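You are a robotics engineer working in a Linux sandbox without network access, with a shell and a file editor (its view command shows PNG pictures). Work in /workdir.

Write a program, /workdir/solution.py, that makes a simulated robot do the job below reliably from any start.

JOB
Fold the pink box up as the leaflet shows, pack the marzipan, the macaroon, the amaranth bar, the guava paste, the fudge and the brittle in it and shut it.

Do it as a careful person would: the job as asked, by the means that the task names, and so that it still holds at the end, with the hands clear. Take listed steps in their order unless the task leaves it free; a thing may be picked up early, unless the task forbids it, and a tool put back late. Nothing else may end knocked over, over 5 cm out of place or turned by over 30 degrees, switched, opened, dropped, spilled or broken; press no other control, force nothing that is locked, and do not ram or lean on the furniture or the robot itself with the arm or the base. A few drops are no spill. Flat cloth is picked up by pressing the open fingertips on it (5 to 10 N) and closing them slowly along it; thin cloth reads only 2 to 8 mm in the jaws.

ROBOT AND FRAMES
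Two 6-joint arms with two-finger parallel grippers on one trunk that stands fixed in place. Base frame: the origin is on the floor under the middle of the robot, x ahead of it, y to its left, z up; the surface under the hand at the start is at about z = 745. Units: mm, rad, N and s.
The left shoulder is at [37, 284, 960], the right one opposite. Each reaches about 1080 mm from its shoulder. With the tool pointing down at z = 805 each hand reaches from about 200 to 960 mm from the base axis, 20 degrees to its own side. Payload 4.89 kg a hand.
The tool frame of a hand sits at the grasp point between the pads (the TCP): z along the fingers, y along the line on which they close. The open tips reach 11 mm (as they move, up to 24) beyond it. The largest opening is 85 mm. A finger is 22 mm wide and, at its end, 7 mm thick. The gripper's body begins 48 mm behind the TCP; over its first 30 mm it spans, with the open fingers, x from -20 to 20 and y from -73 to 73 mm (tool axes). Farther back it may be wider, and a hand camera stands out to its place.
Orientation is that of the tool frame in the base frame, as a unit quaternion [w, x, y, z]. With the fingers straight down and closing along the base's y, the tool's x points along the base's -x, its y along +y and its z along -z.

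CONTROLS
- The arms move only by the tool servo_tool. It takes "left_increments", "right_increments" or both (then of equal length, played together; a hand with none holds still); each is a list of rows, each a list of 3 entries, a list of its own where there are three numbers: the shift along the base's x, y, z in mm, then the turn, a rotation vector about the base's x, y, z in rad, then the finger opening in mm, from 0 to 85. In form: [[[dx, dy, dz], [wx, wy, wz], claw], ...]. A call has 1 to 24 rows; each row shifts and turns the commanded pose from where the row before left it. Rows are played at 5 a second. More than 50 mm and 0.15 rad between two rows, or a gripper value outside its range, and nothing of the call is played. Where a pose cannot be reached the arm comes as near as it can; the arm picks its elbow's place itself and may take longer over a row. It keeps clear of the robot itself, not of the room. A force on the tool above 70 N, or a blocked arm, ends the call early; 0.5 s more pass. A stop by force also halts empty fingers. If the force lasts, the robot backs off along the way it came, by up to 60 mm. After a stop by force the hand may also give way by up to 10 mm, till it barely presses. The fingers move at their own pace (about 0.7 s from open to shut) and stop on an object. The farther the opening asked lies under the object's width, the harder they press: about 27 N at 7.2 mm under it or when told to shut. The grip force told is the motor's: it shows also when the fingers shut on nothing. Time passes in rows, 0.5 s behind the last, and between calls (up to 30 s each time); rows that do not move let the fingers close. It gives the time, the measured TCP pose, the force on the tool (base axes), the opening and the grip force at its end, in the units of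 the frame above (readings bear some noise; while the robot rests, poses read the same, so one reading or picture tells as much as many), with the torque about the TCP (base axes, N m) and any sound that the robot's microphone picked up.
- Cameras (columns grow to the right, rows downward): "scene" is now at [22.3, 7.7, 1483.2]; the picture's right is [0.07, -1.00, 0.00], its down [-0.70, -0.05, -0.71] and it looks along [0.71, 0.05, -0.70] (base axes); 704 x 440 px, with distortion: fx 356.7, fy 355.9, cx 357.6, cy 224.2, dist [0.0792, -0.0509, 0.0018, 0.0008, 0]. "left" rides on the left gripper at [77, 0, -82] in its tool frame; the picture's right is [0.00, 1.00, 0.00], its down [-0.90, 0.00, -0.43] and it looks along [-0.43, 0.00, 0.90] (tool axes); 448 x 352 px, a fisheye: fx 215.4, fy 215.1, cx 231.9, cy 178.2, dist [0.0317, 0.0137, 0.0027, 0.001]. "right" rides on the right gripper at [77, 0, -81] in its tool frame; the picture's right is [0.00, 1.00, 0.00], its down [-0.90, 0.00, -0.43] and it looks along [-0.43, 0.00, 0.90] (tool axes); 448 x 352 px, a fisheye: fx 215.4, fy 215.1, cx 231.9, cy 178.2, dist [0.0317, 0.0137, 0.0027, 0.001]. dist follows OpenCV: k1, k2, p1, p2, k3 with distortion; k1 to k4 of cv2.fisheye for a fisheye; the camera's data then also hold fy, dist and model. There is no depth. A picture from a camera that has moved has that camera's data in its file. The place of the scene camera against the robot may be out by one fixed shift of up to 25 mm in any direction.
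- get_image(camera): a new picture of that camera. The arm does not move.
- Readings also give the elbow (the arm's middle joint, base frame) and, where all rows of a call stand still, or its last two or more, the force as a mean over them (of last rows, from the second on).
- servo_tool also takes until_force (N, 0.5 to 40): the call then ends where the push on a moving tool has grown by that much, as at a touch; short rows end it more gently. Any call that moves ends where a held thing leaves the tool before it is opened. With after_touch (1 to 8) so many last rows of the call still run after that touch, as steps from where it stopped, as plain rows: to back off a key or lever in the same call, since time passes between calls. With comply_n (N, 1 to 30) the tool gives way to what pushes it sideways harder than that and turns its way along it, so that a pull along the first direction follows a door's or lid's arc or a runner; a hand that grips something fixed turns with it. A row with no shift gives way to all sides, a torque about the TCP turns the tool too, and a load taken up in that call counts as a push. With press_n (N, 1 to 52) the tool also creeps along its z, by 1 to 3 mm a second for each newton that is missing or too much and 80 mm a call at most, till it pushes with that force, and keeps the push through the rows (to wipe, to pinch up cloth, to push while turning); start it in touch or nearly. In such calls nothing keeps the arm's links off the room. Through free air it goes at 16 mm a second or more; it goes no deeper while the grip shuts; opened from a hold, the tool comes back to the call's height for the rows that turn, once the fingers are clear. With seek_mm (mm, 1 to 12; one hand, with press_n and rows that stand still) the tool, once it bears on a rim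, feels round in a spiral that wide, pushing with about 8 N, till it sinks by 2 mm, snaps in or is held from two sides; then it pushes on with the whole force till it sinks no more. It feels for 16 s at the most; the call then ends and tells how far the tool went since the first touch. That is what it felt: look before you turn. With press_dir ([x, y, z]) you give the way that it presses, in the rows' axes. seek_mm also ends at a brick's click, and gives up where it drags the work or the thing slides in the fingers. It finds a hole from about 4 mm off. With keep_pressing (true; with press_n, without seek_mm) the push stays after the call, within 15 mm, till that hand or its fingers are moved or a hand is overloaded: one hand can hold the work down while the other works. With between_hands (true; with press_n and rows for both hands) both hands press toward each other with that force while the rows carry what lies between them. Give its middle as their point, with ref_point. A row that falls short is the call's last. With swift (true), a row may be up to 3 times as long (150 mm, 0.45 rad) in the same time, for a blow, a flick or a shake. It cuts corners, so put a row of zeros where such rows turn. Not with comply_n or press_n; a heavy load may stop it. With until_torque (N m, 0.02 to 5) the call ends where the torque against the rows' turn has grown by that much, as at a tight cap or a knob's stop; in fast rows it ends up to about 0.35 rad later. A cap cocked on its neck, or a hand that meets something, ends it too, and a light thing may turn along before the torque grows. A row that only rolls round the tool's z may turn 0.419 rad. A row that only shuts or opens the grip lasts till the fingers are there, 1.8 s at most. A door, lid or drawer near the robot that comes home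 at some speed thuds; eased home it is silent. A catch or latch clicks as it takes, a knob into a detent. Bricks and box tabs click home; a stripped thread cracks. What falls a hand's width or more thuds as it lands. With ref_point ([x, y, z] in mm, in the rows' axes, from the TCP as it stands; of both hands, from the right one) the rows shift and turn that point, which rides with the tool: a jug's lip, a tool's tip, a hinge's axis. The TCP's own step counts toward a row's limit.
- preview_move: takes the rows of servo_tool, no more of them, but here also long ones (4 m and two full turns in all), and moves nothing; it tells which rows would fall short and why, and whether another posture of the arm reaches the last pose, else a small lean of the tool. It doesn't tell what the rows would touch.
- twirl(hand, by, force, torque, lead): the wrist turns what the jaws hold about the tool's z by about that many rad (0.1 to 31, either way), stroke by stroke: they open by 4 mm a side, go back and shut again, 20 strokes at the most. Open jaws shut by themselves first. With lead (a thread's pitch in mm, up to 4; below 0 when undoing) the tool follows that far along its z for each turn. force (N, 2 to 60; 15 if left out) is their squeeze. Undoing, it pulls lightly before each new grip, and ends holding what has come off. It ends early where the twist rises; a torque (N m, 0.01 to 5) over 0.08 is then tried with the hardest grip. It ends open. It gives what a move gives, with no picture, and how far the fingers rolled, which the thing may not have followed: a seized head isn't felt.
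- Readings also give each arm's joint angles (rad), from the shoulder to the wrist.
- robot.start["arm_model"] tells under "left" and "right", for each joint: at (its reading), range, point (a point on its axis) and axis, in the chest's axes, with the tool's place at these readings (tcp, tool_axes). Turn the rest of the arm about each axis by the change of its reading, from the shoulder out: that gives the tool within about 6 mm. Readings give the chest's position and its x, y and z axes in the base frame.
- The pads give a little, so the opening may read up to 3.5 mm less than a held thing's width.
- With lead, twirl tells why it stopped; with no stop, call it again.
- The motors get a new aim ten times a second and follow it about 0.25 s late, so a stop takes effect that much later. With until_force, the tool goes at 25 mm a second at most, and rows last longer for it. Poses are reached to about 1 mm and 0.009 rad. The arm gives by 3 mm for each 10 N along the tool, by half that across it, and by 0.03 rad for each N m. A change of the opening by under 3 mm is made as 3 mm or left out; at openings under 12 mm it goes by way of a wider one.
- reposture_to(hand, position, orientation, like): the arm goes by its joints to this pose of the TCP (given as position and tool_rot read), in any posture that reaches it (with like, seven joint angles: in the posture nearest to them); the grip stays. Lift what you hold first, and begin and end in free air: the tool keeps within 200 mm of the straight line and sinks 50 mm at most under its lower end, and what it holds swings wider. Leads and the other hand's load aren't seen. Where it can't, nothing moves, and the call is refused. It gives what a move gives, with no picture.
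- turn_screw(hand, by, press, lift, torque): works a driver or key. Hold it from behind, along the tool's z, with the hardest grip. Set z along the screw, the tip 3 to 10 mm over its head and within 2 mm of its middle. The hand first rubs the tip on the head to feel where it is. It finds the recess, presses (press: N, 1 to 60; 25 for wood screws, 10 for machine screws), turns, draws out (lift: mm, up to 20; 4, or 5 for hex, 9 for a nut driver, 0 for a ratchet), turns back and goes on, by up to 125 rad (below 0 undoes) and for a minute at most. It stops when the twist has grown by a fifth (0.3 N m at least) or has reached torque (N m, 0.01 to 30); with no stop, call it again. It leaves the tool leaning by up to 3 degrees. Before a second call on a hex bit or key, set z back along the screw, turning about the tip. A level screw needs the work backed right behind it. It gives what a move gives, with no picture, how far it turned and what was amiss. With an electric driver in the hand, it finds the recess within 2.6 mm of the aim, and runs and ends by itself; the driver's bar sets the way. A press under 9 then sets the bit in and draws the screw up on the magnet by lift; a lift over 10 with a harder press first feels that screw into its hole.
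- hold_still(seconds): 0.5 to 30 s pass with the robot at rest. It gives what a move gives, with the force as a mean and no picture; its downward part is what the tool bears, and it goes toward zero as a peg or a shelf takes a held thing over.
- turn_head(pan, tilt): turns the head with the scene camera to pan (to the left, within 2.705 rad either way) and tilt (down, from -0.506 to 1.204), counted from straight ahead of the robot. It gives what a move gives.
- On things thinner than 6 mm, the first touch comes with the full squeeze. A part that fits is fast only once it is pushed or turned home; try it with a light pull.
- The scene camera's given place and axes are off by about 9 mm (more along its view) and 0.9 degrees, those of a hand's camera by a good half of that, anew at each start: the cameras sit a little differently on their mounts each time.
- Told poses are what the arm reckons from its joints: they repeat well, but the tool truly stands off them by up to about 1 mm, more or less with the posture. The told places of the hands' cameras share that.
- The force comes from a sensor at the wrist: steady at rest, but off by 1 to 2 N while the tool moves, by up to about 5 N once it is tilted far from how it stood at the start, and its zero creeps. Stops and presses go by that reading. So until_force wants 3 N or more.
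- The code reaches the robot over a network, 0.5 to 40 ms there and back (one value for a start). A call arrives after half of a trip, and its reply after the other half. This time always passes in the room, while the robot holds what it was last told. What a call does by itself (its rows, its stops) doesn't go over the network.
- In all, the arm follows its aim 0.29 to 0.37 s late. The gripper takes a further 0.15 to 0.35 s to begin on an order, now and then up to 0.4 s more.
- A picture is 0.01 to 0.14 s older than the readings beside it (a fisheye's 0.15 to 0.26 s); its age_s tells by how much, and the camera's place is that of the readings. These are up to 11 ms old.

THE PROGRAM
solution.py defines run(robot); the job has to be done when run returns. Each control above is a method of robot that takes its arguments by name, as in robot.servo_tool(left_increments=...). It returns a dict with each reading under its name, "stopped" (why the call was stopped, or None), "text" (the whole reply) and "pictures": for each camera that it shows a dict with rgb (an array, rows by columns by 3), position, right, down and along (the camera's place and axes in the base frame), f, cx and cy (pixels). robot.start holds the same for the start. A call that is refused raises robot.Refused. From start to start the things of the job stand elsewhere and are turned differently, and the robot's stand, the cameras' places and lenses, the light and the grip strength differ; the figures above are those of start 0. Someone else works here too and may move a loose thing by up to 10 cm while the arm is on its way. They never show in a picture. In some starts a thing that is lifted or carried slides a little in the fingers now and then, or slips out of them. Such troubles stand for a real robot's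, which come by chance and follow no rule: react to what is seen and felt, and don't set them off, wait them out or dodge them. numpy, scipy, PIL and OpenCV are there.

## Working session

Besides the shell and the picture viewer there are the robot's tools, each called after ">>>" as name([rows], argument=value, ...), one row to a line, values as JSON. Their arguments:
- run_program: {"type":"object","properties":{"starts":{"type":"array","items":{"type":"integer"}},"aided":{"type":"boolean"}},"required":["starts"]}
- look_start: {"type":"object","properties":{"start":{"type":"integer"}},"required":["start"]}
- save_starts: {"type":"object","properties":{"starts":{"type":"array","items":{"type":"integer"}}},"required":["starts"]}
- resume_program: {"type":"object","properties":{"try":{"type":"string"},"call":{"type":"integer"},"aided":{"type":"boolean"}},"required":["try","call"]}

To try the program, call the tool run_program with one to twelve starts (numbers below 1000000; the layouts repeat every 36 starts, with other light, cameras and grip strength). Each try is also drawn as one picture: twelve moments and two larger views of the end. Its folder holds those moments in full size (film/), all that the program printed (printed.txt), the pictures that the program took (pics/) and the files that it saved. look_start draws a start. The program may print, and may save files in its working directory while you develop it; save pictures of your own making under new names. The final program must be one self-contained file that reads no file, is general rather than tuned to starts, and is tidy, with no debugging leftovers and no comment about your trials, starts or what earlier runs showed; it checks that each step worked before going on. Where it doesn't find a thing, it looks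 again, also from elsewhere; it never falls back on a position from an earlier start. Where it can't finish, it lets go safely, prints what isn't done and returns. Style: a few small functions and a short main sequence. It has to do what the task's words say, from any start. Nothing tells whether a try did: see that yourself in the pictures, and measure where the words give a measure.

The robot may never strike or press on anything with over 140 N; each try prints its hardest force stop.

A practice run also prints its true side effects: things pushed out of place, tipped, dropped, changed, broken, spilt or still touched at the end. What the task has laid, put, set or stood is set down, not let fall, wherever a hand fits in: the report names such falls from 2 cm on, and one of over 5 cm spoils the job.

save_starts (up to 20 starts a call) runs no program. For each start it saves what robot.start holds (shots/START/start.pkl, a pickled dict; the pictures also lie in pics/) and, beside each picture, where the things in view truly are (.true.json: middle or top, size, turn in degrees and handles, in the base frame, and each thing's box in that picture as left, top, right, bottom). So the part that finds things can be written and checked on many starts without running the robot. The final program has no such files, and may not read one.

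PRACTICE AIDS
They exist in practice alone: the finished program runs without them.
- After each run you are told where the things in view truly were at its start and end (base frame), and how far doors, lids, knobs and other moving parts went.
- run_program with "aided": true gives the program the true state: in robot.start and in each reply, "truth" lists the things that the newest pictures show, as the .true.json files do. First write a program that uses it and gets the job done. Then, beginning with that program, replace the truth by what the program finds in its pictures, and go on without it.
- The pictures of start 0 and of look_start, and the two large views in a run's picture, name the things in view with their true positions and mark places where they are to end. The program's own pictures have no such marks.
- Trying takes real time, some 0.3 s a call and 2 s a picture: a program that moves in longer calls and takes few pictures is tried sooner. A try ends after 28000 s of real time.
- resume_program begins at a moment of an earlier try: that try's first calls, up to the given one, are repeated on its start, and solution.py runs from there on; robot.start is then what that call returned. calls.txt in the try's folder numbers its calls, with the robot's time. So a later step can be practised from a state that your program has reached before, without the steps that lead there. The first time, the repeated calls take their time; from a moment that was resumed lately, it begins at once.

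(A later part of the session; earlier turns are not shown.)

>>> run_program(starts=[56,39,42,44,45,46,48,49,51,68], aided=true)

```text
start 56: the program ran to its end; ended at 548 s after 349 calls; force stops 0; side effects: none; picture: runs/027_start56/film.png
truly, at the start (base frame, mm): pink box middle [846.0, 344.0, 746.0], turned -17.0 degrees; marzipan middle [651.0, -12.0, 762.0], turned 22.0 degrees; pink box inside top [846.0, 345.0, 748.0], turned -17.0 degrees; macaroon middle [673.0, -80.0, 764.0], turned 15.0 degrees; amaranth bar middle [725.0, 13.0, 763.0], turned 24.0 degrees; guava paste middle [747.0, -55.0, 763.0], turned 22.0 degrees; fudge middle [799.0, 38.0, 763.0], turned 15.0 degrees; brittle middle [821.0, -30.0, 762.0], turned 24.0 degrees; pink box left side middle [734.0, 378.0, 746.0], turned to 0.0 degrees (shut 90.0, open 0.0); pink box left back ear middle [770.0, 494.0, 746.0], turned to 0.0 degrees (shut 90.0, open 0.0); pink box left front ear middle [699.0, 261.0, 746.0], turned to -0.0 degrees (shut 90.0, open 0.0); pink box back wall middle [882.0, 460.0, 746.0], turned to -0.0 degrees (shut 90.0, open 0.0); pink box left lid wing middle [814.0, 606.0, 746.0], turned to 0.0 degrees (shut 90.0, open 0.0); sweets board middle [736.0, -21.0, 749.0], turned -72.0 degrees; pink box front wall middle [810.0, 227.0, 746.0], turned to -0.0 degrees (shut 90.0, open 0.0); pink box wall top middle [802.0, 200.0, 746.0], turned to -0.0 degrees (shut 90.0, open 0.0)
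truly, at the end (base frame, mm): pink box middle [712.0, 216.0, 746.0], turned 19.0 degrees; marzipan middle [651.0, -12.0, 762.0], turned 22.0 degrees; pink box inside top [711.0, 218.0, 748.0], turned 19.0 degrees; macaroon middle [673.0, -80.0, 764.0], turned 15.0 degrees; amaranth bar middle [725.0, 13.0, 763.0], turned 24.0 degrees; guava paste middle [747.0, -55.0, 763.0], turned 22.0 degrees; fudge middle [799.0, 38.0, 763.0], turned 15.0 degrees; brittle middle [821.0, -30.0, 762.0], turned 24.0 degrees; pink box lid flap middle [618.0, 489.0, 884.0], turned to 83.1 degrees (shut 90.0, open 0.0); pink box lid middle [641.0, 423.0, 819.0], turned to -0.6 degrees (shut 90.0, open 0.0); pink box left lid wing middle [561.0, 388.0, 838.0], turned to 90.9 degrees (shut 90.0, open 0.0); pink box right lid wing middle [724.0, 444.0, 837.0], turned to 93.3 degrees (shut 90.0, open 0.0); box leaflet middle [1120.0, 224.0, 878.0], turned -103.0 degrees; pink box wall top middle [742.0, 128.0, 796.0], turned to 92.5 degrees (shut 90.0, open 0.0); pink box front wall middle [743.0, 125.0, 772.0], turned to 89.4 degrees (shut 90.0, open 0.0); pink box inner wall middle [741.0, 132.0, 772.0], turned to 86.6 degrees (shut 90.0, open 0.0)
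truly, parts that move: pink box left side turns from 90 (shut) to 0 (open) degrees: 0 at the start, 0 to 137.5 on the way, 89.5 at the end; pink box left back ear turns from 90 (shut) to 0 (open) degrees: 0 at the start, -5.9 to 159.6 on the way, 84.5 at the end; pink box left front ear turns from 90 (shut) to 0 (open) degrees: -0 at the start, -5.9 to 157.9 on the way, 89.6 at the end; pink box back wall turns from 90 (shut) to 0 (open) degrees: -0 at the start, -0.1 to 0.8 on the way, 0.4 at the end; pink box left lid wing turns from 90 (shut) to 0 (open) degrees: 0 at the start, 0 to 162.9 on the way, 90.9 at the end; pink box front wall turns from 90 (shut) to 0 (open) degrees: -0 at the start, -0 to 91.6 on the way, 89.4 at the end; pink box wall top turns from 90 (shut) to 0 (open) degrees: -0 at the start, -0.1 to 93.5 on the way, 92.5 at the end; pink box inner wall turns from 90 (shut) to 0 (open) degrees: 0 at the start, 0 to 110.4 on the way, 86.6 at the end
Not done (the marzipan does not stay in the fingers): packing the sweets, shutting the lid

start 39: the program ran to its end; ended at 572 s after 311 calls; force stops 0; side effects: none; picture: runs/027_start39/film.png
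truly, at the start (base frame, mm): pink box middle [824.0, 229.0, 746.0], turned -5.0 degrees; marzipan middle [856.0, -78.0, 762.0], turned -3.0 degrees; pink box inside top [824.0, 231.0, 748.0], turned -5.0 degrees; macaroon middle [846.0, -150.0, 764.0], turned -10.0 degrees; amaranth bar middle [933.0, -88.0, 763.0], turned -1.0 degrees; guava paste middle [924.0, -160.0, 763.0], turned -3.0 degrees; fudge middle [1010.0, -98.0, 763.0], turned -10.0 degrees; brittle middle [1001.0, -169.0, 762.0], turned -1.0 degrees; pink box left side middle [707.0, 238.0, 746.0], turned to 0.0 degrees (shut 90.0, open 0.0); pink box left back ear middle [717.0, 359.0, 746.0], turned to 0.0 degrees (shut 90.0, open 0.0); pink box left front ear middle [698.0, 116.0, 746.0], turned to -0.0 degrees (shut 90.0, open 0.0); pink box back wall middle [833.0, 350.0, 746.0], turned to -0.0 degrees (shut 90.0, open 0.0); pink box left lid wing middle [736.0, 478.0, 746.0], turned to 0.0 degrees (shut 90.0, open 0.0); pink box front wall middle [814.0, 108.0, 746.0], turned to -0.0 degrees (shut 90.0, open 0.0); pink box wall top middle [812.0, 79.0, 746.0], turned to -0.0 degrees (shut 90.0, open 0.0); pink box lid middle [842.0, 466.0, 746.0], turned to 0.0 degrees (shut 90.0, open 0.0)
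truly, at the end (base frame, mm): pink box middle [706.0, 173.0, 746.0], turned 17.0 degrees; pink box wall top middle [732.0, 83.0, 796.0], turned to 93.4 degrees (shut 90.0, open 0.0); pink box front wall middle [733.0, 80.0, 772.0], turned to 89.4 degrees (shut 90.0, open 0.0); pink box lid flap middle [730.0, 91.0, 779.0], turned to 87.9 degrees (shut 90.0, open 0.0); pink box inner wall middle [731.0, 87.0, 771.0], turned to 85.7 degrees (shut 90.0, open 0.0); pink box lid middle [704.0, 180.0, 798.0], turned to 91.6 degrees (shut 90.0, open 0.0); pink box left lid wing middle [622.0, 152.0, 778.0], turned to 93.7 degrees (shut 90.0, open 0.0); pink box left side middle [618.0, 147.0, 772.0], turned to 89.6 degrees (shut 90.0, open 0.0); pink box right side middle [793.0, 199.0, 772.0], turned to 89.6 degrees (shut 90.0, open 0.0); sweets board middle [928.0, -124.0, 749.0], turned -97.0 degrees; pink box back wall middle [678.0, 267.0, 772.0], turned to 87.4 degrees (shut 90.0, open 0.0); teal t-shirt middle [976.0, -362.0, 781.0], its own corners (two of the hem, then the upper outer ends) [[981.0, -441.0, 750.0], [972.0, -369.0, 750.0], [1074.0, -313.0, 750.0], [899.0, -417.0, 750.0]], the middle of its top edge [999.0, -278.0, 754.0], 21% lying open; washing tray middle [985.0, -365.0, 775.0], turned 0.0 degrees
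truly, parts that move: pink box left side turns from 90 (shut) to 0 (open) degrees: 0 at the start, 0 to 136.9 on the way, 89.6 at the end; pink box left back ear turns from 90 (shut) to 0 (open) degrees: 0 at the start, -4.8 to 160 on the way, 86.1 at the end; pink box left front ear turns from 90 (shut) to 0 (open) degrees: -0 at the start, -4.8 to 160.7 on the way, 89.6 at the end; pink box back wall turns from 90 (shut) to 0 (open) degrees: -0 at the start, -0.2 to 87.4 on the way, 87.4 at the end; pink box left lid wing turns from 90 (shut) to 0 (open) degrees: 0 at the start, 0 to 167.2 on the way, 93.7 at the end; pink box front wall turns from 90 (shut) to 0 (open) degrees: -0 at the start, -0 to 91.4 on the way, 89.4 at the end; pink box wall top turns from 90 (shut) to 0 (open) degrees: -0 at the start, -0.1 to 93.9 on the way, 93.4 at the end; pink box lid turns from 90 (shut) to 0 (open) degrees: 0 at the start, -0.7 to 91.6 on the way, 91.6 at the end
The box is folded, packed and shut.

start 42: the program ran to its end; ended at 588 s after 317 calls; force stops 0; side effects: none; picture: runs/027_start42/film.png
truly, at the start (base frame, mm): pink box middle [822.0, 276.0, 746.0], turned -9.0 degrees; marzipan middle [828.0, -149.0, 762.0], turned -178.0 degrees; pink box inside top [822.0, 278.0, 748.0], turned -9.0 degrees; macaroon middle [830.0, -77.0, 764.0], turned 175.0 degrees; amaranth bar middle [750.0, -147.0, 763.0], turned -176.0 degrees; guava paste middle [752.0, -75.0, 763.0], turned -178.0 degrees; fudge middle [672.0, -145.0, 763.0], turned 175.0 degrees; brittle middle [674.0, -73.0, 762.0], turned -176.0 degrees; pink box left front ear middle [689.0, 173.0, 746.0], turned to -0.0 degrees (shut 90.0, open 0.0); pink box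 left side middle [707.0, 294.0, 746.0], turned to 0.0 degrees (shut 90.0, open 0.0); sweets board middle [751.0, -111.0, 749.0], turned 88.0 degrees; pink box front wall middle [804.0, 156.0, 746.0], turned to -0.0 degrees (shut 90.0, open 0.0); pink box wall top middle [800.0, 128.0, 746.0], turned to -0.0 degrees (shut 90.0, open 0.0); pink box inner wall middle [796.0, 100.0, 746.0], turned to -0.0 degrees (shut 90.0, open 0.0); pink box left back ear middle [725.0, 414.0, 746.0], turned to 0.0 degrees (shut 90.0, open 0.0)
truly, at the end (base frame, mm): pink box middle [753.0, 175.0, 746.0], turned 23.0 degrees; pink box wall top middle [790.0, 89.0, 796.0], turned to 92.3 degrees (shut 90.0, open 0.0); pink box front wall middle [791.0, 86.0, 772.0], turned to 89.4 degrees (shut 90.0, open 0.0); pink box lid flap middle [787.0, 96.0, 779.0], turned to 87.8 degrees (shut 90.0, open 0.0); pink box inner wall middle [789.0, 92.0, 772.0], turned to 86.9 degrees (shut 90.0, open 0.0); sweets board middle [751.0, -111.0, 749.0], turned 88.0 degrees; pink box lid middle [750.0, 181.0, 798.0], turned to 91.7 degrees (shut 90.0, open 0.0); pink box left lid wing middle [672.0, 144.0, 778.0], turned to 92.1 degrees (shut 90.0, open 0.0); pink box left side middle [669.0, 138.0, 772.0], turned to 89.4 degrees (shut 90.0, open 0.0); pink box right side middle [838.0, 211.0, 772.0], turned to 89.4 degrees (shut 90.0, open 0.0); pink box back wall middle [715.0, 264.0, 772.0], turned to 87.4 degrees (shut 90.0, open 0.0); teal t-shirt middle [1026.0, -312.0, 781.0], its own corners (two of the hem, then the upper outer ends) [[1031.0, -391.0, 750.0], [1022.0, -319.0, 750.0], [1124.0, -263.0, 750.0], [949.0, -367.0, 750.0]], the middle of its top edge [1049.0, -228.0, 754.0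], 21% lying open; washing tray middle [1035.0, -315.0, 775.0], turned 0.0 degrees
truly, parts that move: pink box left front ear turns from 90 (shut) to 0 (open) degrees: -0 at the start, -4.9 to 159.2 on the way, 89.6 at the end; pink box left side turns from 90 (shut) to 0 (open) degrees: 0 at the start, 0 to 136.9 on the way, 89.4 at the end; pink box front wall turns from 90 (shut) to 0 (open) degrees: -0 at the start, -0 to 91.3 on the way, 89.4 at the end; pink box wall top turns from 90 (shut) to 0 (open) degrees: -0 at the start, -0.1 to 96.5 on the way, 92.3 at the end; pink box inner wall turns from 90 (shut) to 0 (open) degrees: -0 at the start, -0 to 109 on the way, 86.9 at the end; pink box left back ear turns from 90 (shut) to 0 (open) degrees: 0 at the start, -4.9 to 159.2 on the way, 84.4 at the end; pink box back wall turns from 90 (shut) to 0 (open) degrees: -0 at the start, -0 to 87.4 on the way, 87.4 at the end; pink box right side turns from 90 (shut) to 0 (open) degrees: 0 at the start, 0 to 137.1 on the way, 89.4 at the end
The box is folded, packed and shut.

start 44: the program ran to its end; ended at 616 s after 343 calls; force stops 0; side effects: none; picture: runs/027_start44/film.png
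truly, at the start (base frame, mm): pink box middle [821.0, 225.0, 746.0], turned 4.0 degrees; marzipan middle [801.0, -67.0, 762.0], turned 2.0 degrees; pink box inside top [821.0, 226.0, 748.0], turned 4.0 degrees; macaroon middle [799.0, -139.0, 764.0], turned -5.0 degrees; amaranth bar middle [879.0, -70.0, 763.0], turned 4.0 degrees; guava paste middle [877.0, -142.0, 763.0], turned 2.0 degrees; fudge middle [957.0, -73.0, 763.0], turned -5.0 degrees; brittle middle [955.0, -145.0, 762.0], turned 4.0 degrees; pink box left side middle [705.0, 216.0, 746.0], turned to 0.0 degrees (shut 90.0, open 0.0); pink box left back ear middle [696.0, 337.0, 746.0], turned to 0.0 degrees (shut 90.0, open 0.0); pink box left front ear middle [714.0, 94.0, 746.0], turned to -0.0 degrees (shut 90.0, open 0.0); pink box left lid wing middle [697.0, 458.0, 746.0], turned to 0.0 degrees (shut 90.0, open 0.0); pink box back wall middle [812.0, 346.0, 746.0], turned to -0.0 degrees (shut 90.0, open 0.0); pink box front wall middle [830.0, 103.0, 746.0], turned to -0.0 degrees (shut 90.0, open 0.0); sweets board middle [878.0, -106.0, 749.0], turned -92.0 degrees; pink box wall top middle [832.0, 75.0, 746.0], turned to -0.0 degrees (shut 90.0, open 0.0)
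truly, at the end (base frame, mm): pink box middle [754.0, 175.0, 746.0], turned 22.0 degrees; pink box wall top middle [789.0, 88.0, 796.0], turned to 92.0 degrees (shut 90.0, open 0.0); pink box front wall middle [790.0, 85.0, 772.0], turned to 89.4 degrees (shut 90.0, open 0.0); pink box lid flap middle [786.0, 96.0, 779.0], turned to 88.0 degrees (shut 90.0, open 0.0); pink box inner wall middle [788.0, 92.0, 772.0], turned to 87.2 degrees (shut 90.0, open 0.0); sweets board middle [878.0, -106.0, 749.0], turned -92.0 degrees; pink box lid middle [752.0, 182.0, 798.0], turned to 91.5 degrees (shut 90.0, open 0.0); pink box left lid wing middle [674.0, 147.0, 779.0], turned to 95.5 degrees (shut 90.0, open 0.0); pink box left side middle [669.0, 141.0, 772.0], turned to 89.4 degrees (shut 90.0, open 0.0); pink box right side middle [839.0, 209.0, 772.0], turned to 89.4 degrees (shut 90.0, open 0.0); pink box back wall middle [718.0, 266.0, 772.0], turned to 87.4 degrees (shut 90.0, open 0.0); box leaflet middle [1173.0, 135.0, 878.0], turned -85.0 degrees; teal t-shirt middle [1026.0, -362.0, 781.0], its own corners (two of the hem, then the upper outer ends) [[1031.0, -441.0, 750.0], [1022.0, -369.0, 750.0], [1124.0, -313.0, 750.0], [949.0, -417.0, 750.0]], the middle of its top edge [1049.0, -278.0, 754.0], 21% lying open; washing tray middle [1035.0, -365.0, 775.0], turned 0.0 degrees
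truly, parts that move: pink box left side turns from 90 (shut) to 0 (open) degrees: 0 at the start, 0 to 137.8 on the way, 89.4 at the end; pink box left back ear turns from 90 (shut) to 0 (open) degrees: 0 at the start, -6.6 to 165.9 on the way, 87.1 at the end; pink box left front ear turns from 90 (shut) to 0 (open) degrees: -0 at the start, -6.6 to 158.3 on the way, 89.6 at the end; pink box left lid wing turns from 90 (shut) to 0 (open) degrees: 0 at the start, 0 to 172 on the way, 95.5 at the end; pink box back wall turns from 90 (shut) to 0 (open) degrees: -0 at the start, -0.1 to 87.4 on the way, 87.4 at the end; pink box front wall turns from 90 (shut) to 0 (open) degrees: -0 at the start, -0 to 91.3 on the way, 89.4 at the end; pink box wall top turns from 90 (shut) to 0 (open) degrees: -0 at the start, -0.1 to 96 on the way, 92 at the end; pink box inner wall turns from 90 (shut) to 0 (open) degrees: 0 at the start, 0 to 108.9 on the way, 87.2 at the end
The box is folded, packed and shut.

start 45: the program ran to its end; ended at 521 s after 308 calls; force stops 0; side effects: none; picture: runs/027_start45/film.png
truly, at the start (base frame, mm): pink box middle [838.0, 219.0, 746.0], turned -17.0 degrees; marzipan middle [742.0, -111.0, 762.0], turned 13.0 degrees; pink box inside top [839.0, 221.0, 748.0], turned -17.0 degrees; macaroon middle [754.0, -182.0, 764.0], turned 6.0 degrees; amaranth bar middle [819.0, -99.0, 763.0], turned 15.0 degrees; guava paste middle [831.0, -170.0, 763.0], turned 13.0 degrees; fudge middle [896.0, -86.0, 763.0], turned 6.0 degrees; brittle middle [908.0, -157.0, 762.0], turned 15.0 degrees; pink box left side middle [726.0, 253.0, 746.0], turned to 0.0 degrees (shut 90.0, open 0.0); pink box left front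 ear middle [692.0, 135.0, 746.0], turned to -0.0 degrees (shut 90.0, open 0.0); pink box left back ear middle [761.0, 369.0, 746.0], turned to 0.0 degrees (shut 90.0, open 0.0); pink box front wall middle [804.0, 103.0, 746.0], turned to -0.0 degrees (shut 90.0, open 0.0); pink box wall top middle [795.0, 75.0, 746.0], turned to -0.0 degrees (shut 90.0, open 0.0); pink box inner wall middle [788.0, 49.0, 746.0], turned to 0.0 degrees (shut 90.0, open 0.0); pink box back wall middle [873.0, 336.0, 746.0], turned to -0.0 degrees (shut 90.0, open 0.0); pink box left lid wing middle [805.0, 481.0, 746.0], turned to 0.0 degrees (shut 90.0, open 0.0)
truly, at the end (base frame, mm): pink box middle [754.0, 172.0, 746.0], turned 24.0 degrees; marzipan middle [813.0, 144.0, 756.0], turned 13.0 degrees; pink box inside top [753.0, 173.0, 748.0], turned 24.0 degrees; macaroon middle [737.0, 138.0, 758.0], turned 11.0 degrees; amaranth bar middle [791.0, 195.0, 757.0], turned 24.0 degrees; guava paste middle [831.0, -170.0, 763.0], turned 13.0 degrees; fudge middle [896.0, -86.0, 763.0], turned 6.0 degrees; brittle middle [908.0, -157.0, 762.0], turned 15.0 degrees; pink box lid flap middle [637.0, 438.0, 879.0], turned to 86.0 degrees (shut 90.0, open 0.0); sweets board middle [825.0, -134.0, 749.0], turned -81.0 degrees; pink box wall top middle [792.0, 86.0, 796.0], turned to 92.1 degrees (shut 90.0, open 0.0); pink box front wall middle [793.0, 83.0, 772.0], turned to 89.4 degrees (shut 90.0, open 0.0); pink box lid middle [665.0, 373.0, 816.0], turned to -0.7 degrees (shut 90.0, open 0.0); pink box inner wall middle [790.0, 89.0, 772.0], turned to 87.1 degrees (shut 90.0, open 0.0); pink box left lid wing middle [590.0, 333.0, 835.0], turned to 94.3 degrees (shut 90.0, open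 0.0); pink box right lid wing middle [746.0, 401.0, 835.0], turned to 94.9 degrees (shut 90.0, open 0.0)
truly, parts that move: pink box left side turns from 90 (shut) to 0 (open) degrees: 0 at the start, 0 to 138.1 on the way, 90.1 at the end; pink box left front ear turns from 90 (shut) to 0 (open) degrees: -0 at the start, -7.3 to 159.6 on the way, 89.6 at the end; pink box left back ear turns from 90 (shut) to 0 (open) degrees: 0 at the start, -7.3 to 161.8 on the way, 85.7 at the end; pink box front wall turns from 90 (shut) to 0 (open) degrees: -0 at the start, -0 to 91.4 on the way, 89.4 at the end; pink box wall top turns from 90 (shut) to 0 (open) degrees: -0 at the start, -0.1 to 97.7 on the way, 92.1 at the end; pink box inner wall turns from 90 (shut) to 0 (open) degrees: 0 at the start, 0 to 110.1 on the way, 87.1 at the end; pink box back wall turns from 90 (shut) to 0 (open) degrees: -0 at the start, -0 to 29.8 on the way, 29.8 at the end; pink box left lid wing turns from 90 (shut) to 0 (open) degrees: 0 at the start, -0.2 to 165.2 on the way, 94.3 at the end
Not done (the guava paste is not to be seen): packing the sweets, shutting the lid

start 46: the program ran to its end; ended at 583 s after 317 calls; force stops 0; side effects: none; picture: runs/027_start46/film.png
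truly, at the start (base frame, mm): pink box middle [782.0, 226.0, 746.0], turned -12.0 degrees; marzipan middle [922.0, -164.0, 762.0], turned -174.0 degrees; pink box inside top [782.0, 227.0, 748.0], turned -12.0 degrees; macaroon middle [920.0, -92.0, 764.0], turned 179.0 degrees; amaranth bar middle [845.0, -167.0, 763.0], turned -172.0 degrees; guava paste middle [842.0, -95.0, 763.0], turned -174.0 degrees; fudge middle [767.0, -170.0, 763.0], turned 179.0 degrees; brittle middle [764.0, -98.0, 762.0], turned -172.0 degrees; pink box left side middle [668.0, 250.0, 746.0], turned to 0.0 degrees (shut 90.0, open 0.0); pink box left front ear middle [642.0, 130.0, 746.0], turned to -0.0 degrees (shut 90.0, open 0.0); pink box left back ear middle [693.0, 369.0, 746.0], turned to 0.0 degrees (shut 90.0, open 0.0); pink box front wall middle [756.0, 107.0, 746.0], turned to -0.0 degrees (shut 90.0, open 0.0); pink box wall top middle [750.0, 79.0, 746.0], turned to -0.0 degrees (shut 90.0, open 0.0); pink box inner wall middle [745.0, 52.0, 746.0], turned to 0.0 degrees (shut 90.0, open 0.0); sweets board middle [843.0, -131.0, 749.0], turned 92.0 degrees; pink box back wall middle [807.0, 345.0, 746.0], turned to -0.0 degrees (shut 90.0, open 0.0)
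truly, at the end (base frame, mm): pink box middle [710.0, 173.0, 746.0], turned 17.0 degrees; pink box wall top middle [738.0, 84.0, 796.0], turned to 93.6 degrees (shut 90.0, open 0.0); pink box front wall middle [739.0, 81.0, 772.0], turned to 89.4 degrees (shut 90.0, open 0.0); pink box lid flap middle [736.0, 92.0, 778.0], turned to 87.6 degrees (shut 90.0, open 0.0); pink box inner wall middle [737.0, 88.0, 771.0], turned to 85.6 degrees (shut 90.0, open 0.0); sweets board middle [843.0, -131.0, 749.0], turned 92.0 degrees; pink box lid middle [708.0, 180.0, 797.0], turned to 91.9 degrees (shut 90.0, open 0.0); pink box left lid wing middle [627.0, 151.0, 778.0], turned to 92.9 degrees (shut 90.0, open 0.0); pink box left side middle [623.0, 146.0, 772.0], turned to 89.6 degrees (shut 90.0, open 0.0); pink box right side middle [798.0, 201.0, 772.0], turned to 89.6 degrees (shut 90.0, open 0.0); pink box back wall middle [681.0, 266.0, 772.0], turned to 87.4 degrees (shut 90.0, open 0.0); teal t-shirt middle [976.0, -362.0, 781.0], its own corners (two of the hem, then the upper outer ends) [[981.0, -441.0, 750.0], [972.0, -369.0, 750.0], [1074.0, -313.0, 750.0], [899.0, -417.0, 750.0]], the middle of its top edge [999.0, -278.0, 754.0], 21% lying open; box leaflet middle [1157.0, 129.0, 878.0], turned -89.0 degrees; washing tray middle [985.0, -365.0, 775.0], turned 0.0 degrees
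truly, parts that move: pink box left side turns from 90 (shut) to 0 (open) degrees: 0 at the start, 0 to 136.6 on the way, 89.6 at the end; pink box left front ear turns from 90 (shut) to 0 (open) degrees: -0 at the start, -4.2 to 157.6 on the way, 89.6 at the end; pink box left back ear turns from 90 (shut) to 0 (open) degrees: 0 at the start, -4.1 to 159.8 on the way, 85.9 at the end; pink box front wall turns from 90 (shut) to 0 (open) degrees: -0 at the start, -0.1 to 91.2 on the way, 89.4 at the end; pink box wall top turns from 90 (shut) to 0 (open) degrees: -0 at the start, -0.2 to 96.9 on the way, 93.6 at the end; pink box inner wall turns from 90 (shut) to 0 (open) degrees: 0 at the start, 0 to 109.6 on the way, 85.6 at the end; pink box back wall turns from 90 (shut) to 0 (open) degrees: -0 at the start, -0.1 to 87.4 on the way, 87.4 at the end; pink box right side turns from 90 (shut) to 0 (open) degrees: 0 at the start, 0 to 137 on the way, 89.6 at the end
The box is folded, packed and shut.

start 48: the program ran to its end; ended at 597 s after 307 calls; force stops 0; side effects: none; picture: runs/027_start48/film.png
truly, at the start (base frame, mm): pink box middle [744.0, 268.0, 746.0], turned -31.0 degrees; marzipan middle [740.0, -75.0, 762.0], turned -83.0 degrees; pink box inside top [745.0, 270.0, 748.0], turned -31.0 degrees; macaroon middle [668.0, -79.0, 764.0], turned -90.0 degrees; amaranth bar middle [744.0, -153.0, 763.0], turned -81.0 degrees; guava paste middle [673.0, -157.0, 763.0], turned -83.0 degrees; fudge middle [749.0, -231.0, 763.0], turned -90.0 degrees; brittle middle [677.0, -235.0, 762.0], turned -81.0 degrees; pink box left front ear middle [581.0, 224.0, 746.0], turned to -0.0 degrees (shut 90.0, open 0.0); pink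 box left side middle [644.0, 329.0, 746.0], turned to -0.0 degrees (shut 90.0, open 0.0); sweets board middle [708.0, -155.0, 749.0], turned -177.0 degrees; pink box front wall middle [681.0, 164.0, 746.0], turned to -0.0 degrees (shut 90.0, open 0.0); pink box wall top middle [666.0, 140.0, 746.0], turned to -0.0 degrees (shut 90.0, open 0.0); pink box inner wall middle [652.0, 116.0, 746.0], turned to 0.0 degrees (shut 90.0, open 0.0); pink box left back ear middle [707.0, 432.0, 746.0], turned to 0.0 degrees (shut 90.0, open 0.0); pink box back wall middle [807.0, 372.0, 746.0], turned to -0.0 degrees (shut 90.0, open 0.0)
truly, at the end (base frame, mm): pink box middle [705.0, 176.0, 746.0], turned 16.0 degrees; pink box wall top middle [731.0, 86.0, 796.0], turned to 92.4 degrees (shut 90.0, open 0.0); pink box lid flap middle [729.0, 94.0, 782.0], turned to 88.5 degrees (shut 90.0, open 0.0); pink box front wall middle [732.0, 83.0, 772.0], turned to 89.4 degrees (shut 90.0, open 0.0); pink box inner wall middle [730.0, 90.0, 772.0], turned to 86.8 degrees (shut 90.0, open 0.0); sweets board middle [708.0, -155.0, 749.0], turned -177.0 degrees; pink box lid middle [703.0, 183.0, 799.0], turned to 90.9 degrees (shut 90.0, open 0.0); pink box left lid wing middle [623.0, 155.0, 780.0], turned to 96.2 degrees (shut 90.0, open 0.0); pink box left side middle [618.0, 150.0, 772.0], turned to 91.1 degrees (shut 90.0, open 0.0); pink box right side middle [793.0, 202.0, 772.0], turned to 89.5 degrees (shut 90.0, open 0.0); pink box back wall middle [677.0, 269.0, 772.0], turned to 87.4 degrees (shut 90.0, open 0.0); teal t-shirt middle [976.0, -312.0, 781.0], its own corners (two of the hem, then the upper outer ends) [[981.0, -391.0, 750.0], [972.0, -319.0, 750.0],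 [1074.0, -263.0, 750.0], [899.0, -367.0, 750.0]], the middle of its top edge [999.0, -228.0, 754.0], 21% lying open; washing tray middle [985.0, -315.0, 775.0], turned 0.0 degrees
truly, parts that move: pink box left front ear turns from 90 (shut) to 0 (open) degrees: -0 at the start, -9.1 to 160.4 on the way, 89.6 at the end; pink box left side turns from 90 (shut) to 0 (open) degrees: -0 at the start, -0 to 138.9 on the way, 91.1 at the end; pink box front wall turns from 90 (shut) to 0 (open) degrees: -0 at the start, -0 to 91.4 on the way, 89.4 at the end; pink box wall top turns from 90 (shut) to 0 (open) degrees: -0 at the start, -0.3 to 96.7 on the way, 92.4 at the end; pink box inner wall turns from 90 (shut) to 0 (open) degrees: 0 at the start, -0.4 to 110.5 on the way, 86.8 at the end; pink box left back ear turns from 90 (shut) to 0 (open) degrees: 0 at the start, -9 to 160.1 on the way, 87.9 at the end; pink box back wall turns from 90 (shut) to 0 (open) degrees: -0 at the start, -0.2 to 87.4 on the way, 87.4 at the end; pink box right side turns from 90 (shut) to 0 (open) degrees: 0 at the start, 0 to 137.3 on the way, 89.5 at the end
The box is folded, packed and shut.

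start 49: the program ran to its end; ended at 577 s after 305 calls; force stops 0; side effects: none; picture: runs/027_start49/film.png
truly, at the start (base frame, mm): pink box middle [774.0, 250.0, 746.0], turned 1.0 degrees; marzipan middle [775.0, -104.0, 762.0], turned 1.0 degrees; pink box inside top [774.0, 252.0, 748.0], turned 1.0 degrees; macaroon middle [771.0, -176.0, 764.0], turned -6.0 degrees; amaranth bar middle [853.0, -108.0, 763.0], turned 3.0 degrees; guava paste middle [849.0, -180.0, 763.0], turned 1.0 degrees; fudge middle [931.0, -112.0, 763.0], turned -6.0 degrees; brittle middle [927.0, -184.0, 762.0], turned 3.0 degrees; pink box left side middle [657.0, 247.0, 746.0], turned to 0.0 degrees (shut 90.0, open 0.0); pink box left front ear middle [661.0, 125.0, 746.0], turned to -0.0 degrees (shut 90.0, open 0.0); pink box left back ear middle [654.0, 368.0, 746.0], turned to 0.0 degrees (shut 90.0, open 0.0); pink box front wall middle [777.0, 128.0, 746.0], turned to -0.0 degrees (shut 90.0, open 0.0); pink box wall top middle [778.0, 100.0, 746.0], turned to -0.0 degrees (shut 90.0, open 0.0); pink box back wall middle [771.0, 372.0, 746.0], turned to -0.0 degrees (shut 90.0, open 0.0); pink box inner wall middle [779.0, 72.0, 746.0], turned to -0.0 degrees (shut 90.0, open 0.0); pink box right side middle [891.0, 253.0, 746.0], turned to 0.0 degrees (shut 90.0, open 0.0)
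truly, at the end (base frame, mm): pink box middle [710.0, 175.0, 746.0], turned 17.0 degrees; pink box wall top middle [738.0, 86.0, 796.0], turned to 91.6 degrees (shut 90.0, open 0.0); pink box front wall middle [739.0, 83.0, 772.0], turned to 89.4 degrees (shut 90.0, open 0.0); pink box lid flap middle [735.0, 94.0, 779.0], turned to 87.9 degrees (shut 90.0, open 0.0); pink box inner wall middle [737.0, 90.0, 772.0], turned to 87.5 degrees (shut 90.0, open 0.0); sweets board middle [851.0, -144.0, 749.0], turned -93.0 degrees; pink box lid middle [708.0, 182.0, 798.0], turned to 91.6 degrees (shut 90.0, open 0.0); pink box left lid wing middle [628.0, 153.0, 779.0], turned to 94.9 degrees (shut 90.0, open 0.0); pink box left side middle [623.0, 148.0, 772.0], turned to 90.1 degrees (shut 90.0, open 0.0); pink box right side middle [798.0, 203.0, 772.0], turned to 89.4 degrees (shut 90.0, open 0.0); pink box back wall middle [681.0, 269.0, 772.0], turned to 87.4 degrees (shut 90.0, open 0.0); box leaflet middle [1139.0, 97.0, 878.0], turned -81.0 degrees; teal t-shirt middle [976.0, -362.0, 781.0], its own corners (two of the hem, then the upper outer ends) [[981.0, -441.0, 750.0], [972.0, -369.0, 750.0], [1074.0, -313.0, 750.0], [899.0, -417.0, 750.0]], the middle of its top edge [999.0, -278.0, 754.0], 21% lying open; washing tray middle [985.0, -365.0, 775.0], turned 0.0 degrees
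truly, parts that move: pink box left side turns from 90 (shut) to 0 (open) degrees: 0 at the start, 0 to 137.5 on the way, 90.1 at the end; pink box left front ear turns from 90 (shut) to 0 (open) degrees: -0 at the start, -6.1 to 157.2 on the way, 89.6 at the end; pink box left back ear turns from 90 (shut) to 0 (open) degrees: 0 at the start, -6.1 to 159.9 on the way, 87.1 at the end; pink box front wall turns from 90 (shut) to 0 (open) degrees: -0 at the start, -0.1 to 91.5 on the way, 89.4 at the end; pink box wall top turns from 90 (shut) to 0 (open) degrees: -0 at the start, -0.1 to 94.2 on the way, 91.6 at the end; pink box back wall turns from 90 (shut) to 0 (open) degrees: -0 at the start, -0.1 to 87.4 on the way, 87.4 at the end; pink box inner wall turns from 90 (shut) to 0 (open) degrees: -0 at the start, -0.1 to 108.9 on the way, 87.5 at the end; pink box right side turns from 90 (shut) to 0 (open) degrees: 0 at the start, 0 to 137.7 on the way, 89.4 at the end
The box is folded, packed and shut.

start 51: the program ran to its end; ended at 635 s after 338 calls; force stops 0; side effects: sweet guava broken; picture: runs/027_start51/film.png
truly, at the start (base frame, mm): pink box middle [778.0, 322.0, 746.0], turned -18.0 degrees; marzipan middle [713.0, -18.0, 762.0], turned -66.0 degrees; pink box inside top [778.0, 324.0, 748.0], turned -18.0 degrees; macaroon middle [646.0, -42.0, 764.0], turned -73.0 degrees; amaranth bar middle [740.0, -91.0, 763.0], turned -64.0 degrees; guava paste middle [672.0, -116.0, 763.0], turned -66.0 degrees; fudge middle [766.0, -165.0, 763.0], turned -73.0 degrees; brittle middle [699.0, -189.0, 762.0], turned -64.0 degrees; pink box left front ear middle [629.0, 242.0, 746.0], turned to -0.0 degrees (shut 90.0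, open 0.0); pink box left side middle [667.0, 359.0, 746.0], turned to 0.0 degrees (shut 90.0, open 0.0); pink box front wall middle [740.0, 206.0, 746.0], turned to -0.0 degrees (shut 90.0, open 0.0); pink box wall top middle [731.0, 179.0, 746.0], turned to -0.0 degrees (shut 90.0, open 0.0); pink box inner wall middle [722.0, 153.0, 746.0], turned to 0.0 degrees (shut 90.0, open 0.0); pink box left back ear middle [705.0, 474.0, 746.0], turned to 0.0 degrees (shut 90.0, open 0.0); pink box back wall middle [816.0, 438.0, 746.0], turned to -0.0 degrees (shut 90.0, open 0.0); sweets board middle [706.0, -103.0, 749.0], turned -160.0 degrees
truly, at the end (base frame, mm): pink box middle [709.0, 190.0, 746.0], turned 17.0 degrees; pink box inside top [708.0, 191.0, 748.0], turned 17.0 degrees; pink box wall top middle [735.0, 100.0, 797.0], turned to 90.2 degrees (shut 90.0, open 0.0); pink box front wall middle [736.0, 97.0, 772.0], turned to 89.4 degrees (shut 90.0, open 0.0); pink box inner wall middle [734.0, 104.0, 772.0], turned to 89.0 degrees (shut 90.0, open 0.0); sweets board middle [706.0, -103.0, 749.0], turned -160.0 degrees; pink box lid middle [707.0, 194.0, 793.0], turned to 91.7 degrees (shut 90.0, open 0.0); pink box left lid wing middle [626.0, 167.0, 774.0], turned to 95.3 degrees (shut 90.0, open 0.0); pink box left side middle [621.0, 164.0, 772.0], turned to 89.4 degrees (shut 90.0, open 0.0); pink box right side middle [797.0, 216.0, 772.0], turned to 89.4 degrees (shut 90.0, open 0.0); pink box back wall middle [681.0, 282.0, 772.0], turned to 90.3 degrees (shut 90.0, open 0.0); teal t-shirt middle [976.0, -262.0, 781.0], its own corners (two of the hem, then the upper outer ends) [[981.0, -341.0, 750.0], [972.0, -269.0, 750.0], [1074.0, -213.0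, 750.0], [899.0, -317.0, 750.0]], the middle of its top edge [999.0, -178.0, 754.0], 21% lying open; washing tray middle [985.0, -265.0, 775.0], turned 0.0 degrees
truly, parts that move: pink box left front ear turns from 90 (shut) to 0 (open) degrees: -0 at the start, -8.1 to 160.1 on the way, 89.6 at the end; pink box left side turns from 90 (shut) to 0 (open) degrees: 0 at the start, 0 to 138.5 on the way, 89.4 at the end; pink box front wall turns from 90 (shut) to 0 (open) degrees: -0 at the start, -0 to 91.5 on the way, 89.4 at the end; pink box wall top turns from 90 (shut) to 0 (open) degrees: -0 at the start, -0.1 to 94 on the way, 90.2 at the end; pink box inner wall turns from 90 (shut) to 0 (open) degrees: 0 at the start, 0 to 121.5 on the way, 89 at the end; pink box left back ear turns from 90 (shut) to 0 (open) degrees: 0 at the start, -8.1 to 162.9 on the way, 87.8 at the end; pink box back wall turns from 90 (shut) to 0 (open) degrees: -0 at the start, -0.4 to 90.3 on the way, 90.3 at the end; pink box right front ear turns from 90 (shut) to 0 (open) degrees: -0 at the start, -5.6 to 162.6 on the way, 89.6 at the end
The box is folded, packed and shut.

start 68: the program ran to its end; ended at 558 s after 318 calls; force stops 0; side effects: none; picture: runs/027_start68/film.png
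truly, at the start (base frame, mm): pink box middle [861.0, 208.0, 746.0], turned 31.0 degrees; marzipan middle [899.0, -149.0, 762.0], turned -162.0 degrees; pink box inside top [860.0, 209.0, 748.0], turned 31.0 degrees; macaroon middle [881.0, -80.0, 764.0], turned -169.0 degrees; amaranth bar middle [823.0, -169.0, 763.0], turned -160.0 degrees; guava paste middle [805.0, -99.0, 763.0], turned -162.0 degrees; fudge middle [747.0, -188.0, 763.0], turned -169.0 degrees; brittle middle [729.0, -119.0, 762.0], turned -160.0 degrees; sweets board middle [814.0, -134.0, 749.0], turned 104.0 degrees; pink box left back ear middle [698.0, 251.0, 746.0], turned to 0.0 degrees (shut 90.0, open 0.0); pink box left lid wing middle [644.0, 359.0, 746.0], turned to 0.0 degrees (shut 90.0, open 0.0); pink box left side middle [761.0, 147.0, 746.0], turned to 0.0 degrees (shut 90.0, open 0.0); pink box back wall middle [798.0, 312.0, 746.0], turned to -0.0 degrees (shut 90.0, open 0.0); pink box left front ear middle [825.0, 43.0, 746.0], turned to -0.0 degrees (shut 90.0, open 0.0); pink box lid middle [737.0, 412.0, 746.0], turned to -0.0 degrees (shut 90.0, open 0.0)
truly, at the end (base frame, mm): pink box middle [800.0, 172.0, 746.0], turned 29.0 degrees; marzipan middle [861.0, 149.0, 756.0], turned -149.0 degrees; pink box inside top [799.0, 173.0, 748.0], turned 29.0 degrees; macaroon middle [779.0, 134.0, 758.0], turned -162.0 degrees; amaranth bar middle [833.0, 197.0, 757.0], turned -151.0 degrees; guava paste middle [805.0, -99.0, 763.0], turned -161.0 degrees; fudge middle [747.0, -188.0, 763.0], turned -168.0 degrees; brittle middle [729.0, -119.0, 762.0], turned -159.0 degrees; pink box lid flap middle [658.0, 426.0, 880.0], turned to 84.6 degrees (shut 90.0, open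 0.0); sweets board middle [814.0, -134.0, 749.0], turned 105.0 degrees; pink box lid middle [693.0, 364.0, 816.0], turned to -0.6 degrees (shut 90.0, open 0.0); pink box left lid wing middle [621.0, 316.0, 835.0], turned to 92.2 degrees (shut 90.0, open 0.0); pink box right lid wing middle [770.0, 399.0, 835.0], turned to 96.1 degrees (shut 90.0, open 0.0); pink box wall top middle [845.0, 90.0, 796.0], turned to 92.8 degrees (shut 90.0, open 0.0); pink box front wall middle [847.0, 87.0, 772.0], turned to 89.4 degrees (shut 90.0, open 0.0); pink box inner wall middle [844.0, 94.0, 772.0], turned to 86.4 degrees (shut 90.0, open 0.0)
truly, parts that move: pink box left back ear turns from 90 (shut) to 0 (open) degrees: 0 at the start, -3.6 to 159.9 on the way, 86.6 at the end; pink box left lid wing turns from 90 (shut) to 0 (open) degrees: 0 at the start, -0.4 to 162.9 on the way, 92.2 at the end; pink box left side turns from 90 (shut) to 0 (open) degrees: 0 at the start, -2.9 to 136.3 on the way, 90.6 at the end; pink box back wall turns from 90 (shut) to 0 (open) degrees: -0 at the start, -2.9 to 30 on the way, 30 at the end; pink box left front ear turns from 90 (shut) to 0 (open) degrees: -0 at the start, -3.6 to 159.6 on the way, 89.6 at the end; pink box lid turns from 90 (shut) to 0 (open) degrees: -0 at the start, -0.7 to 9.8 on the way, -0.6 at the end; pink box right back ear turns from 90 (shut) to 0 (open) degrees: 0 at the start, -6.4 to 161.1 on the way, 87.1 at the end; pink box right lid wing turns from 90 (shut) to 0 (open) degrees: 0 at the start, 0 to 172 on the way, 96.1 at the end
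Not done (the guava paste is not to be seen): packing the sweets, shutting the lid
```

```bash
cd /workdir; ./lg 27 | cut -c1-520
```

```text
== 39 L3 t=572.3 drags 3 locks 1 qu (0.71, '4.2') qmin (0.74, '423.9') | The box is folded, packed and shut.
    edge 580
   at  marz [40 -53 11] maca [-31 -48 13] amar [37 3 12] guav [-35 3 12] fudg [41 58 12] brit [-35 59 11]
    grips 40.8/3.4 42.3/17.9 34.0/17.6 29.2/2.3 28.1/18.5 32.0/18.7
== 42 L6 t=588.0 drags 2 locks 3 qu (0.57, '11.2') qmin (0.77, '425.1') | The box is folded, packed and shut.
    edge 630; 491.3 touched 5.4484173944178345
   at  marz [41 -53 11] maca [-27 -41 13] amar [35 2 12] guav [-35 3 12] fudg [40 58 12] brit [-38 59 11]
    grips 41.2/3.7 42.3/20.4 33.9/20.8 29.7/2.4 28.0/20.6 31.9/21.3
== 44 L8 t=615.7 drags 4 locks 1 qu (0.47, '55.9') qmin (0.73, '420.0') | The box is folded, packed and shut.
    edge 630; 484.9 LOST guava paste; 484.9 LOST guava paste
   at  marz [39 -54 11] maca [-32 -48 13] amar [37 2 12] guav [-32 3 12] fudg [40 58 12] brit [-35 57 11]
    grips 40.8/4.0 42.4/17.7 34.0/17.7 28.4/0.1 29.2/2.5 27.5/2.7 28.1/18.2 32.1/17.7
== 45 L9 t=454.7 drags 2 locks 1 qu (0.72, '12.0') qmin (0.67, '391.2') | Not done (the guava paste is not to be seen): packing the sweets, shutting the lid
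    edge 630
   at  marz [40 -51 11] maca [-32 -26 13] amar [40 4 12]
    grips 40.8/4.2 42.8/19.0 34.0/18.8
== 46 L10 t=582.8 drags 4 locks 1 qu (0.5, '55.7') qmin (0.72, '439.5') | The box is folded, packed and shut.
    edge 580
   at  marz [42 -48 11] maca [-32 -51 13] amar [-37 58 12] guav [-33 0 12] fudg [37 56 12] brit [38 3 11]
    grips 40.7/3.3 42.9/17.6 31.8/17.0 29.2/2.2 28.1/18.1 34.0/17.5
== 48 L12 t=596.7 drags 3 locks 1 qu (0.6, '47.0') qmin (0.75, '465.7') | The box is folded, packed and shut.
    edge 578; 136.7 ev-0.68 {('ear', -1, 1): 86}
   at  marz [43 -53 11] maca [-25 -49 13] amar [37 2 12] guav [-27 1 12] fudg [39 57 12] brit [-33 57 11]
    grips 40.8/4.6 42.4/17.4 34.0/17.1 28.4/4.0 28.1/17.1 32.1/17.3
== 49 L13 t=576.8 drags 3 locks 1 qu (0.87, '45.3') qmin (0.57, '431.6') | The box is folded, packed and shut.
    edge 582
   at  marz [36 -52 11] maca [-30 -50 13] amar [40 2 12] guav [-32 2 12] fudg [43 57 12] brit [-32 58 11]
    grips 39.7/2.0 42.4/19.8 34.4/24.3 27.9/4.3 27.9/24.8 31.9/22.7
== 51 L15 t=635.0 drags 3 locks 2 qu (0.53, '46.1') qmin (0.74, '471.2') | The box is folded, packed and shut.
    edge 580; 471.2 touched 1.3286360290083703; 502.1 LOST guava paste; 502.1 LOST guava paste
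   at  marz [41 -49 11] maca [-29 -48 13] amar [40 5 12] guav [-31 4 12] fudg [39 57 12] brit [-31 58 11]
    grips 40.5/5.9 42.4/21.5 34.3/23.8 28.4/0.1 28.4/0.2 25.7/2.8 28.4/24.4 32.1/23.3
== 56 L20 t=414.1 drags 3 locks 1 qu (0.5, '46.4') qmin (0.77, '414.1') | Not done (the marzipan does not stay in the fingers): packing the sweets, shutting the lid
    edge 582; 414.1 NOTE ['right hand out of reach, approached as far as the arm can: row 7 (row 7: joint 3 at; 414.1   ASTRAY right [-8.2  2.7 -2.4]; 414.1 NOTE ['right hand out of reach, approached as far as the arm can: row 4 (row 4: joint 3 at; 414.1   ASTRAY right [-10.4  -7.2  -5.8]; 414.1 NOTE ['right hand out of reach, approached as far as the arm can: row 1 (row 1: joint 3 at; 414.1   ASTRAY right [-51.   80.8 -65.8]; 414.1 NOTE ['right hand out of reach, approached as far as the arm can: row 1 (row 1: joi

    grips 61.2/0.1 61.2/0.0 61.2/0.1 61.2/0.1 61.2/0.0
== 68 L32 t=485.5 drags 4 locks 1 qu (0.41, '34.5') qmin (0.72, '256.2') | Not done (the guava paste is not to be seen): packing the sweets, shutting the lid
    edge 680
   at  marz [43 -53 11] maca [-37 -27 13] amar [41 3 12]
    grips 40.7/4.9 42.4/16.8 34.0/16.5
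```

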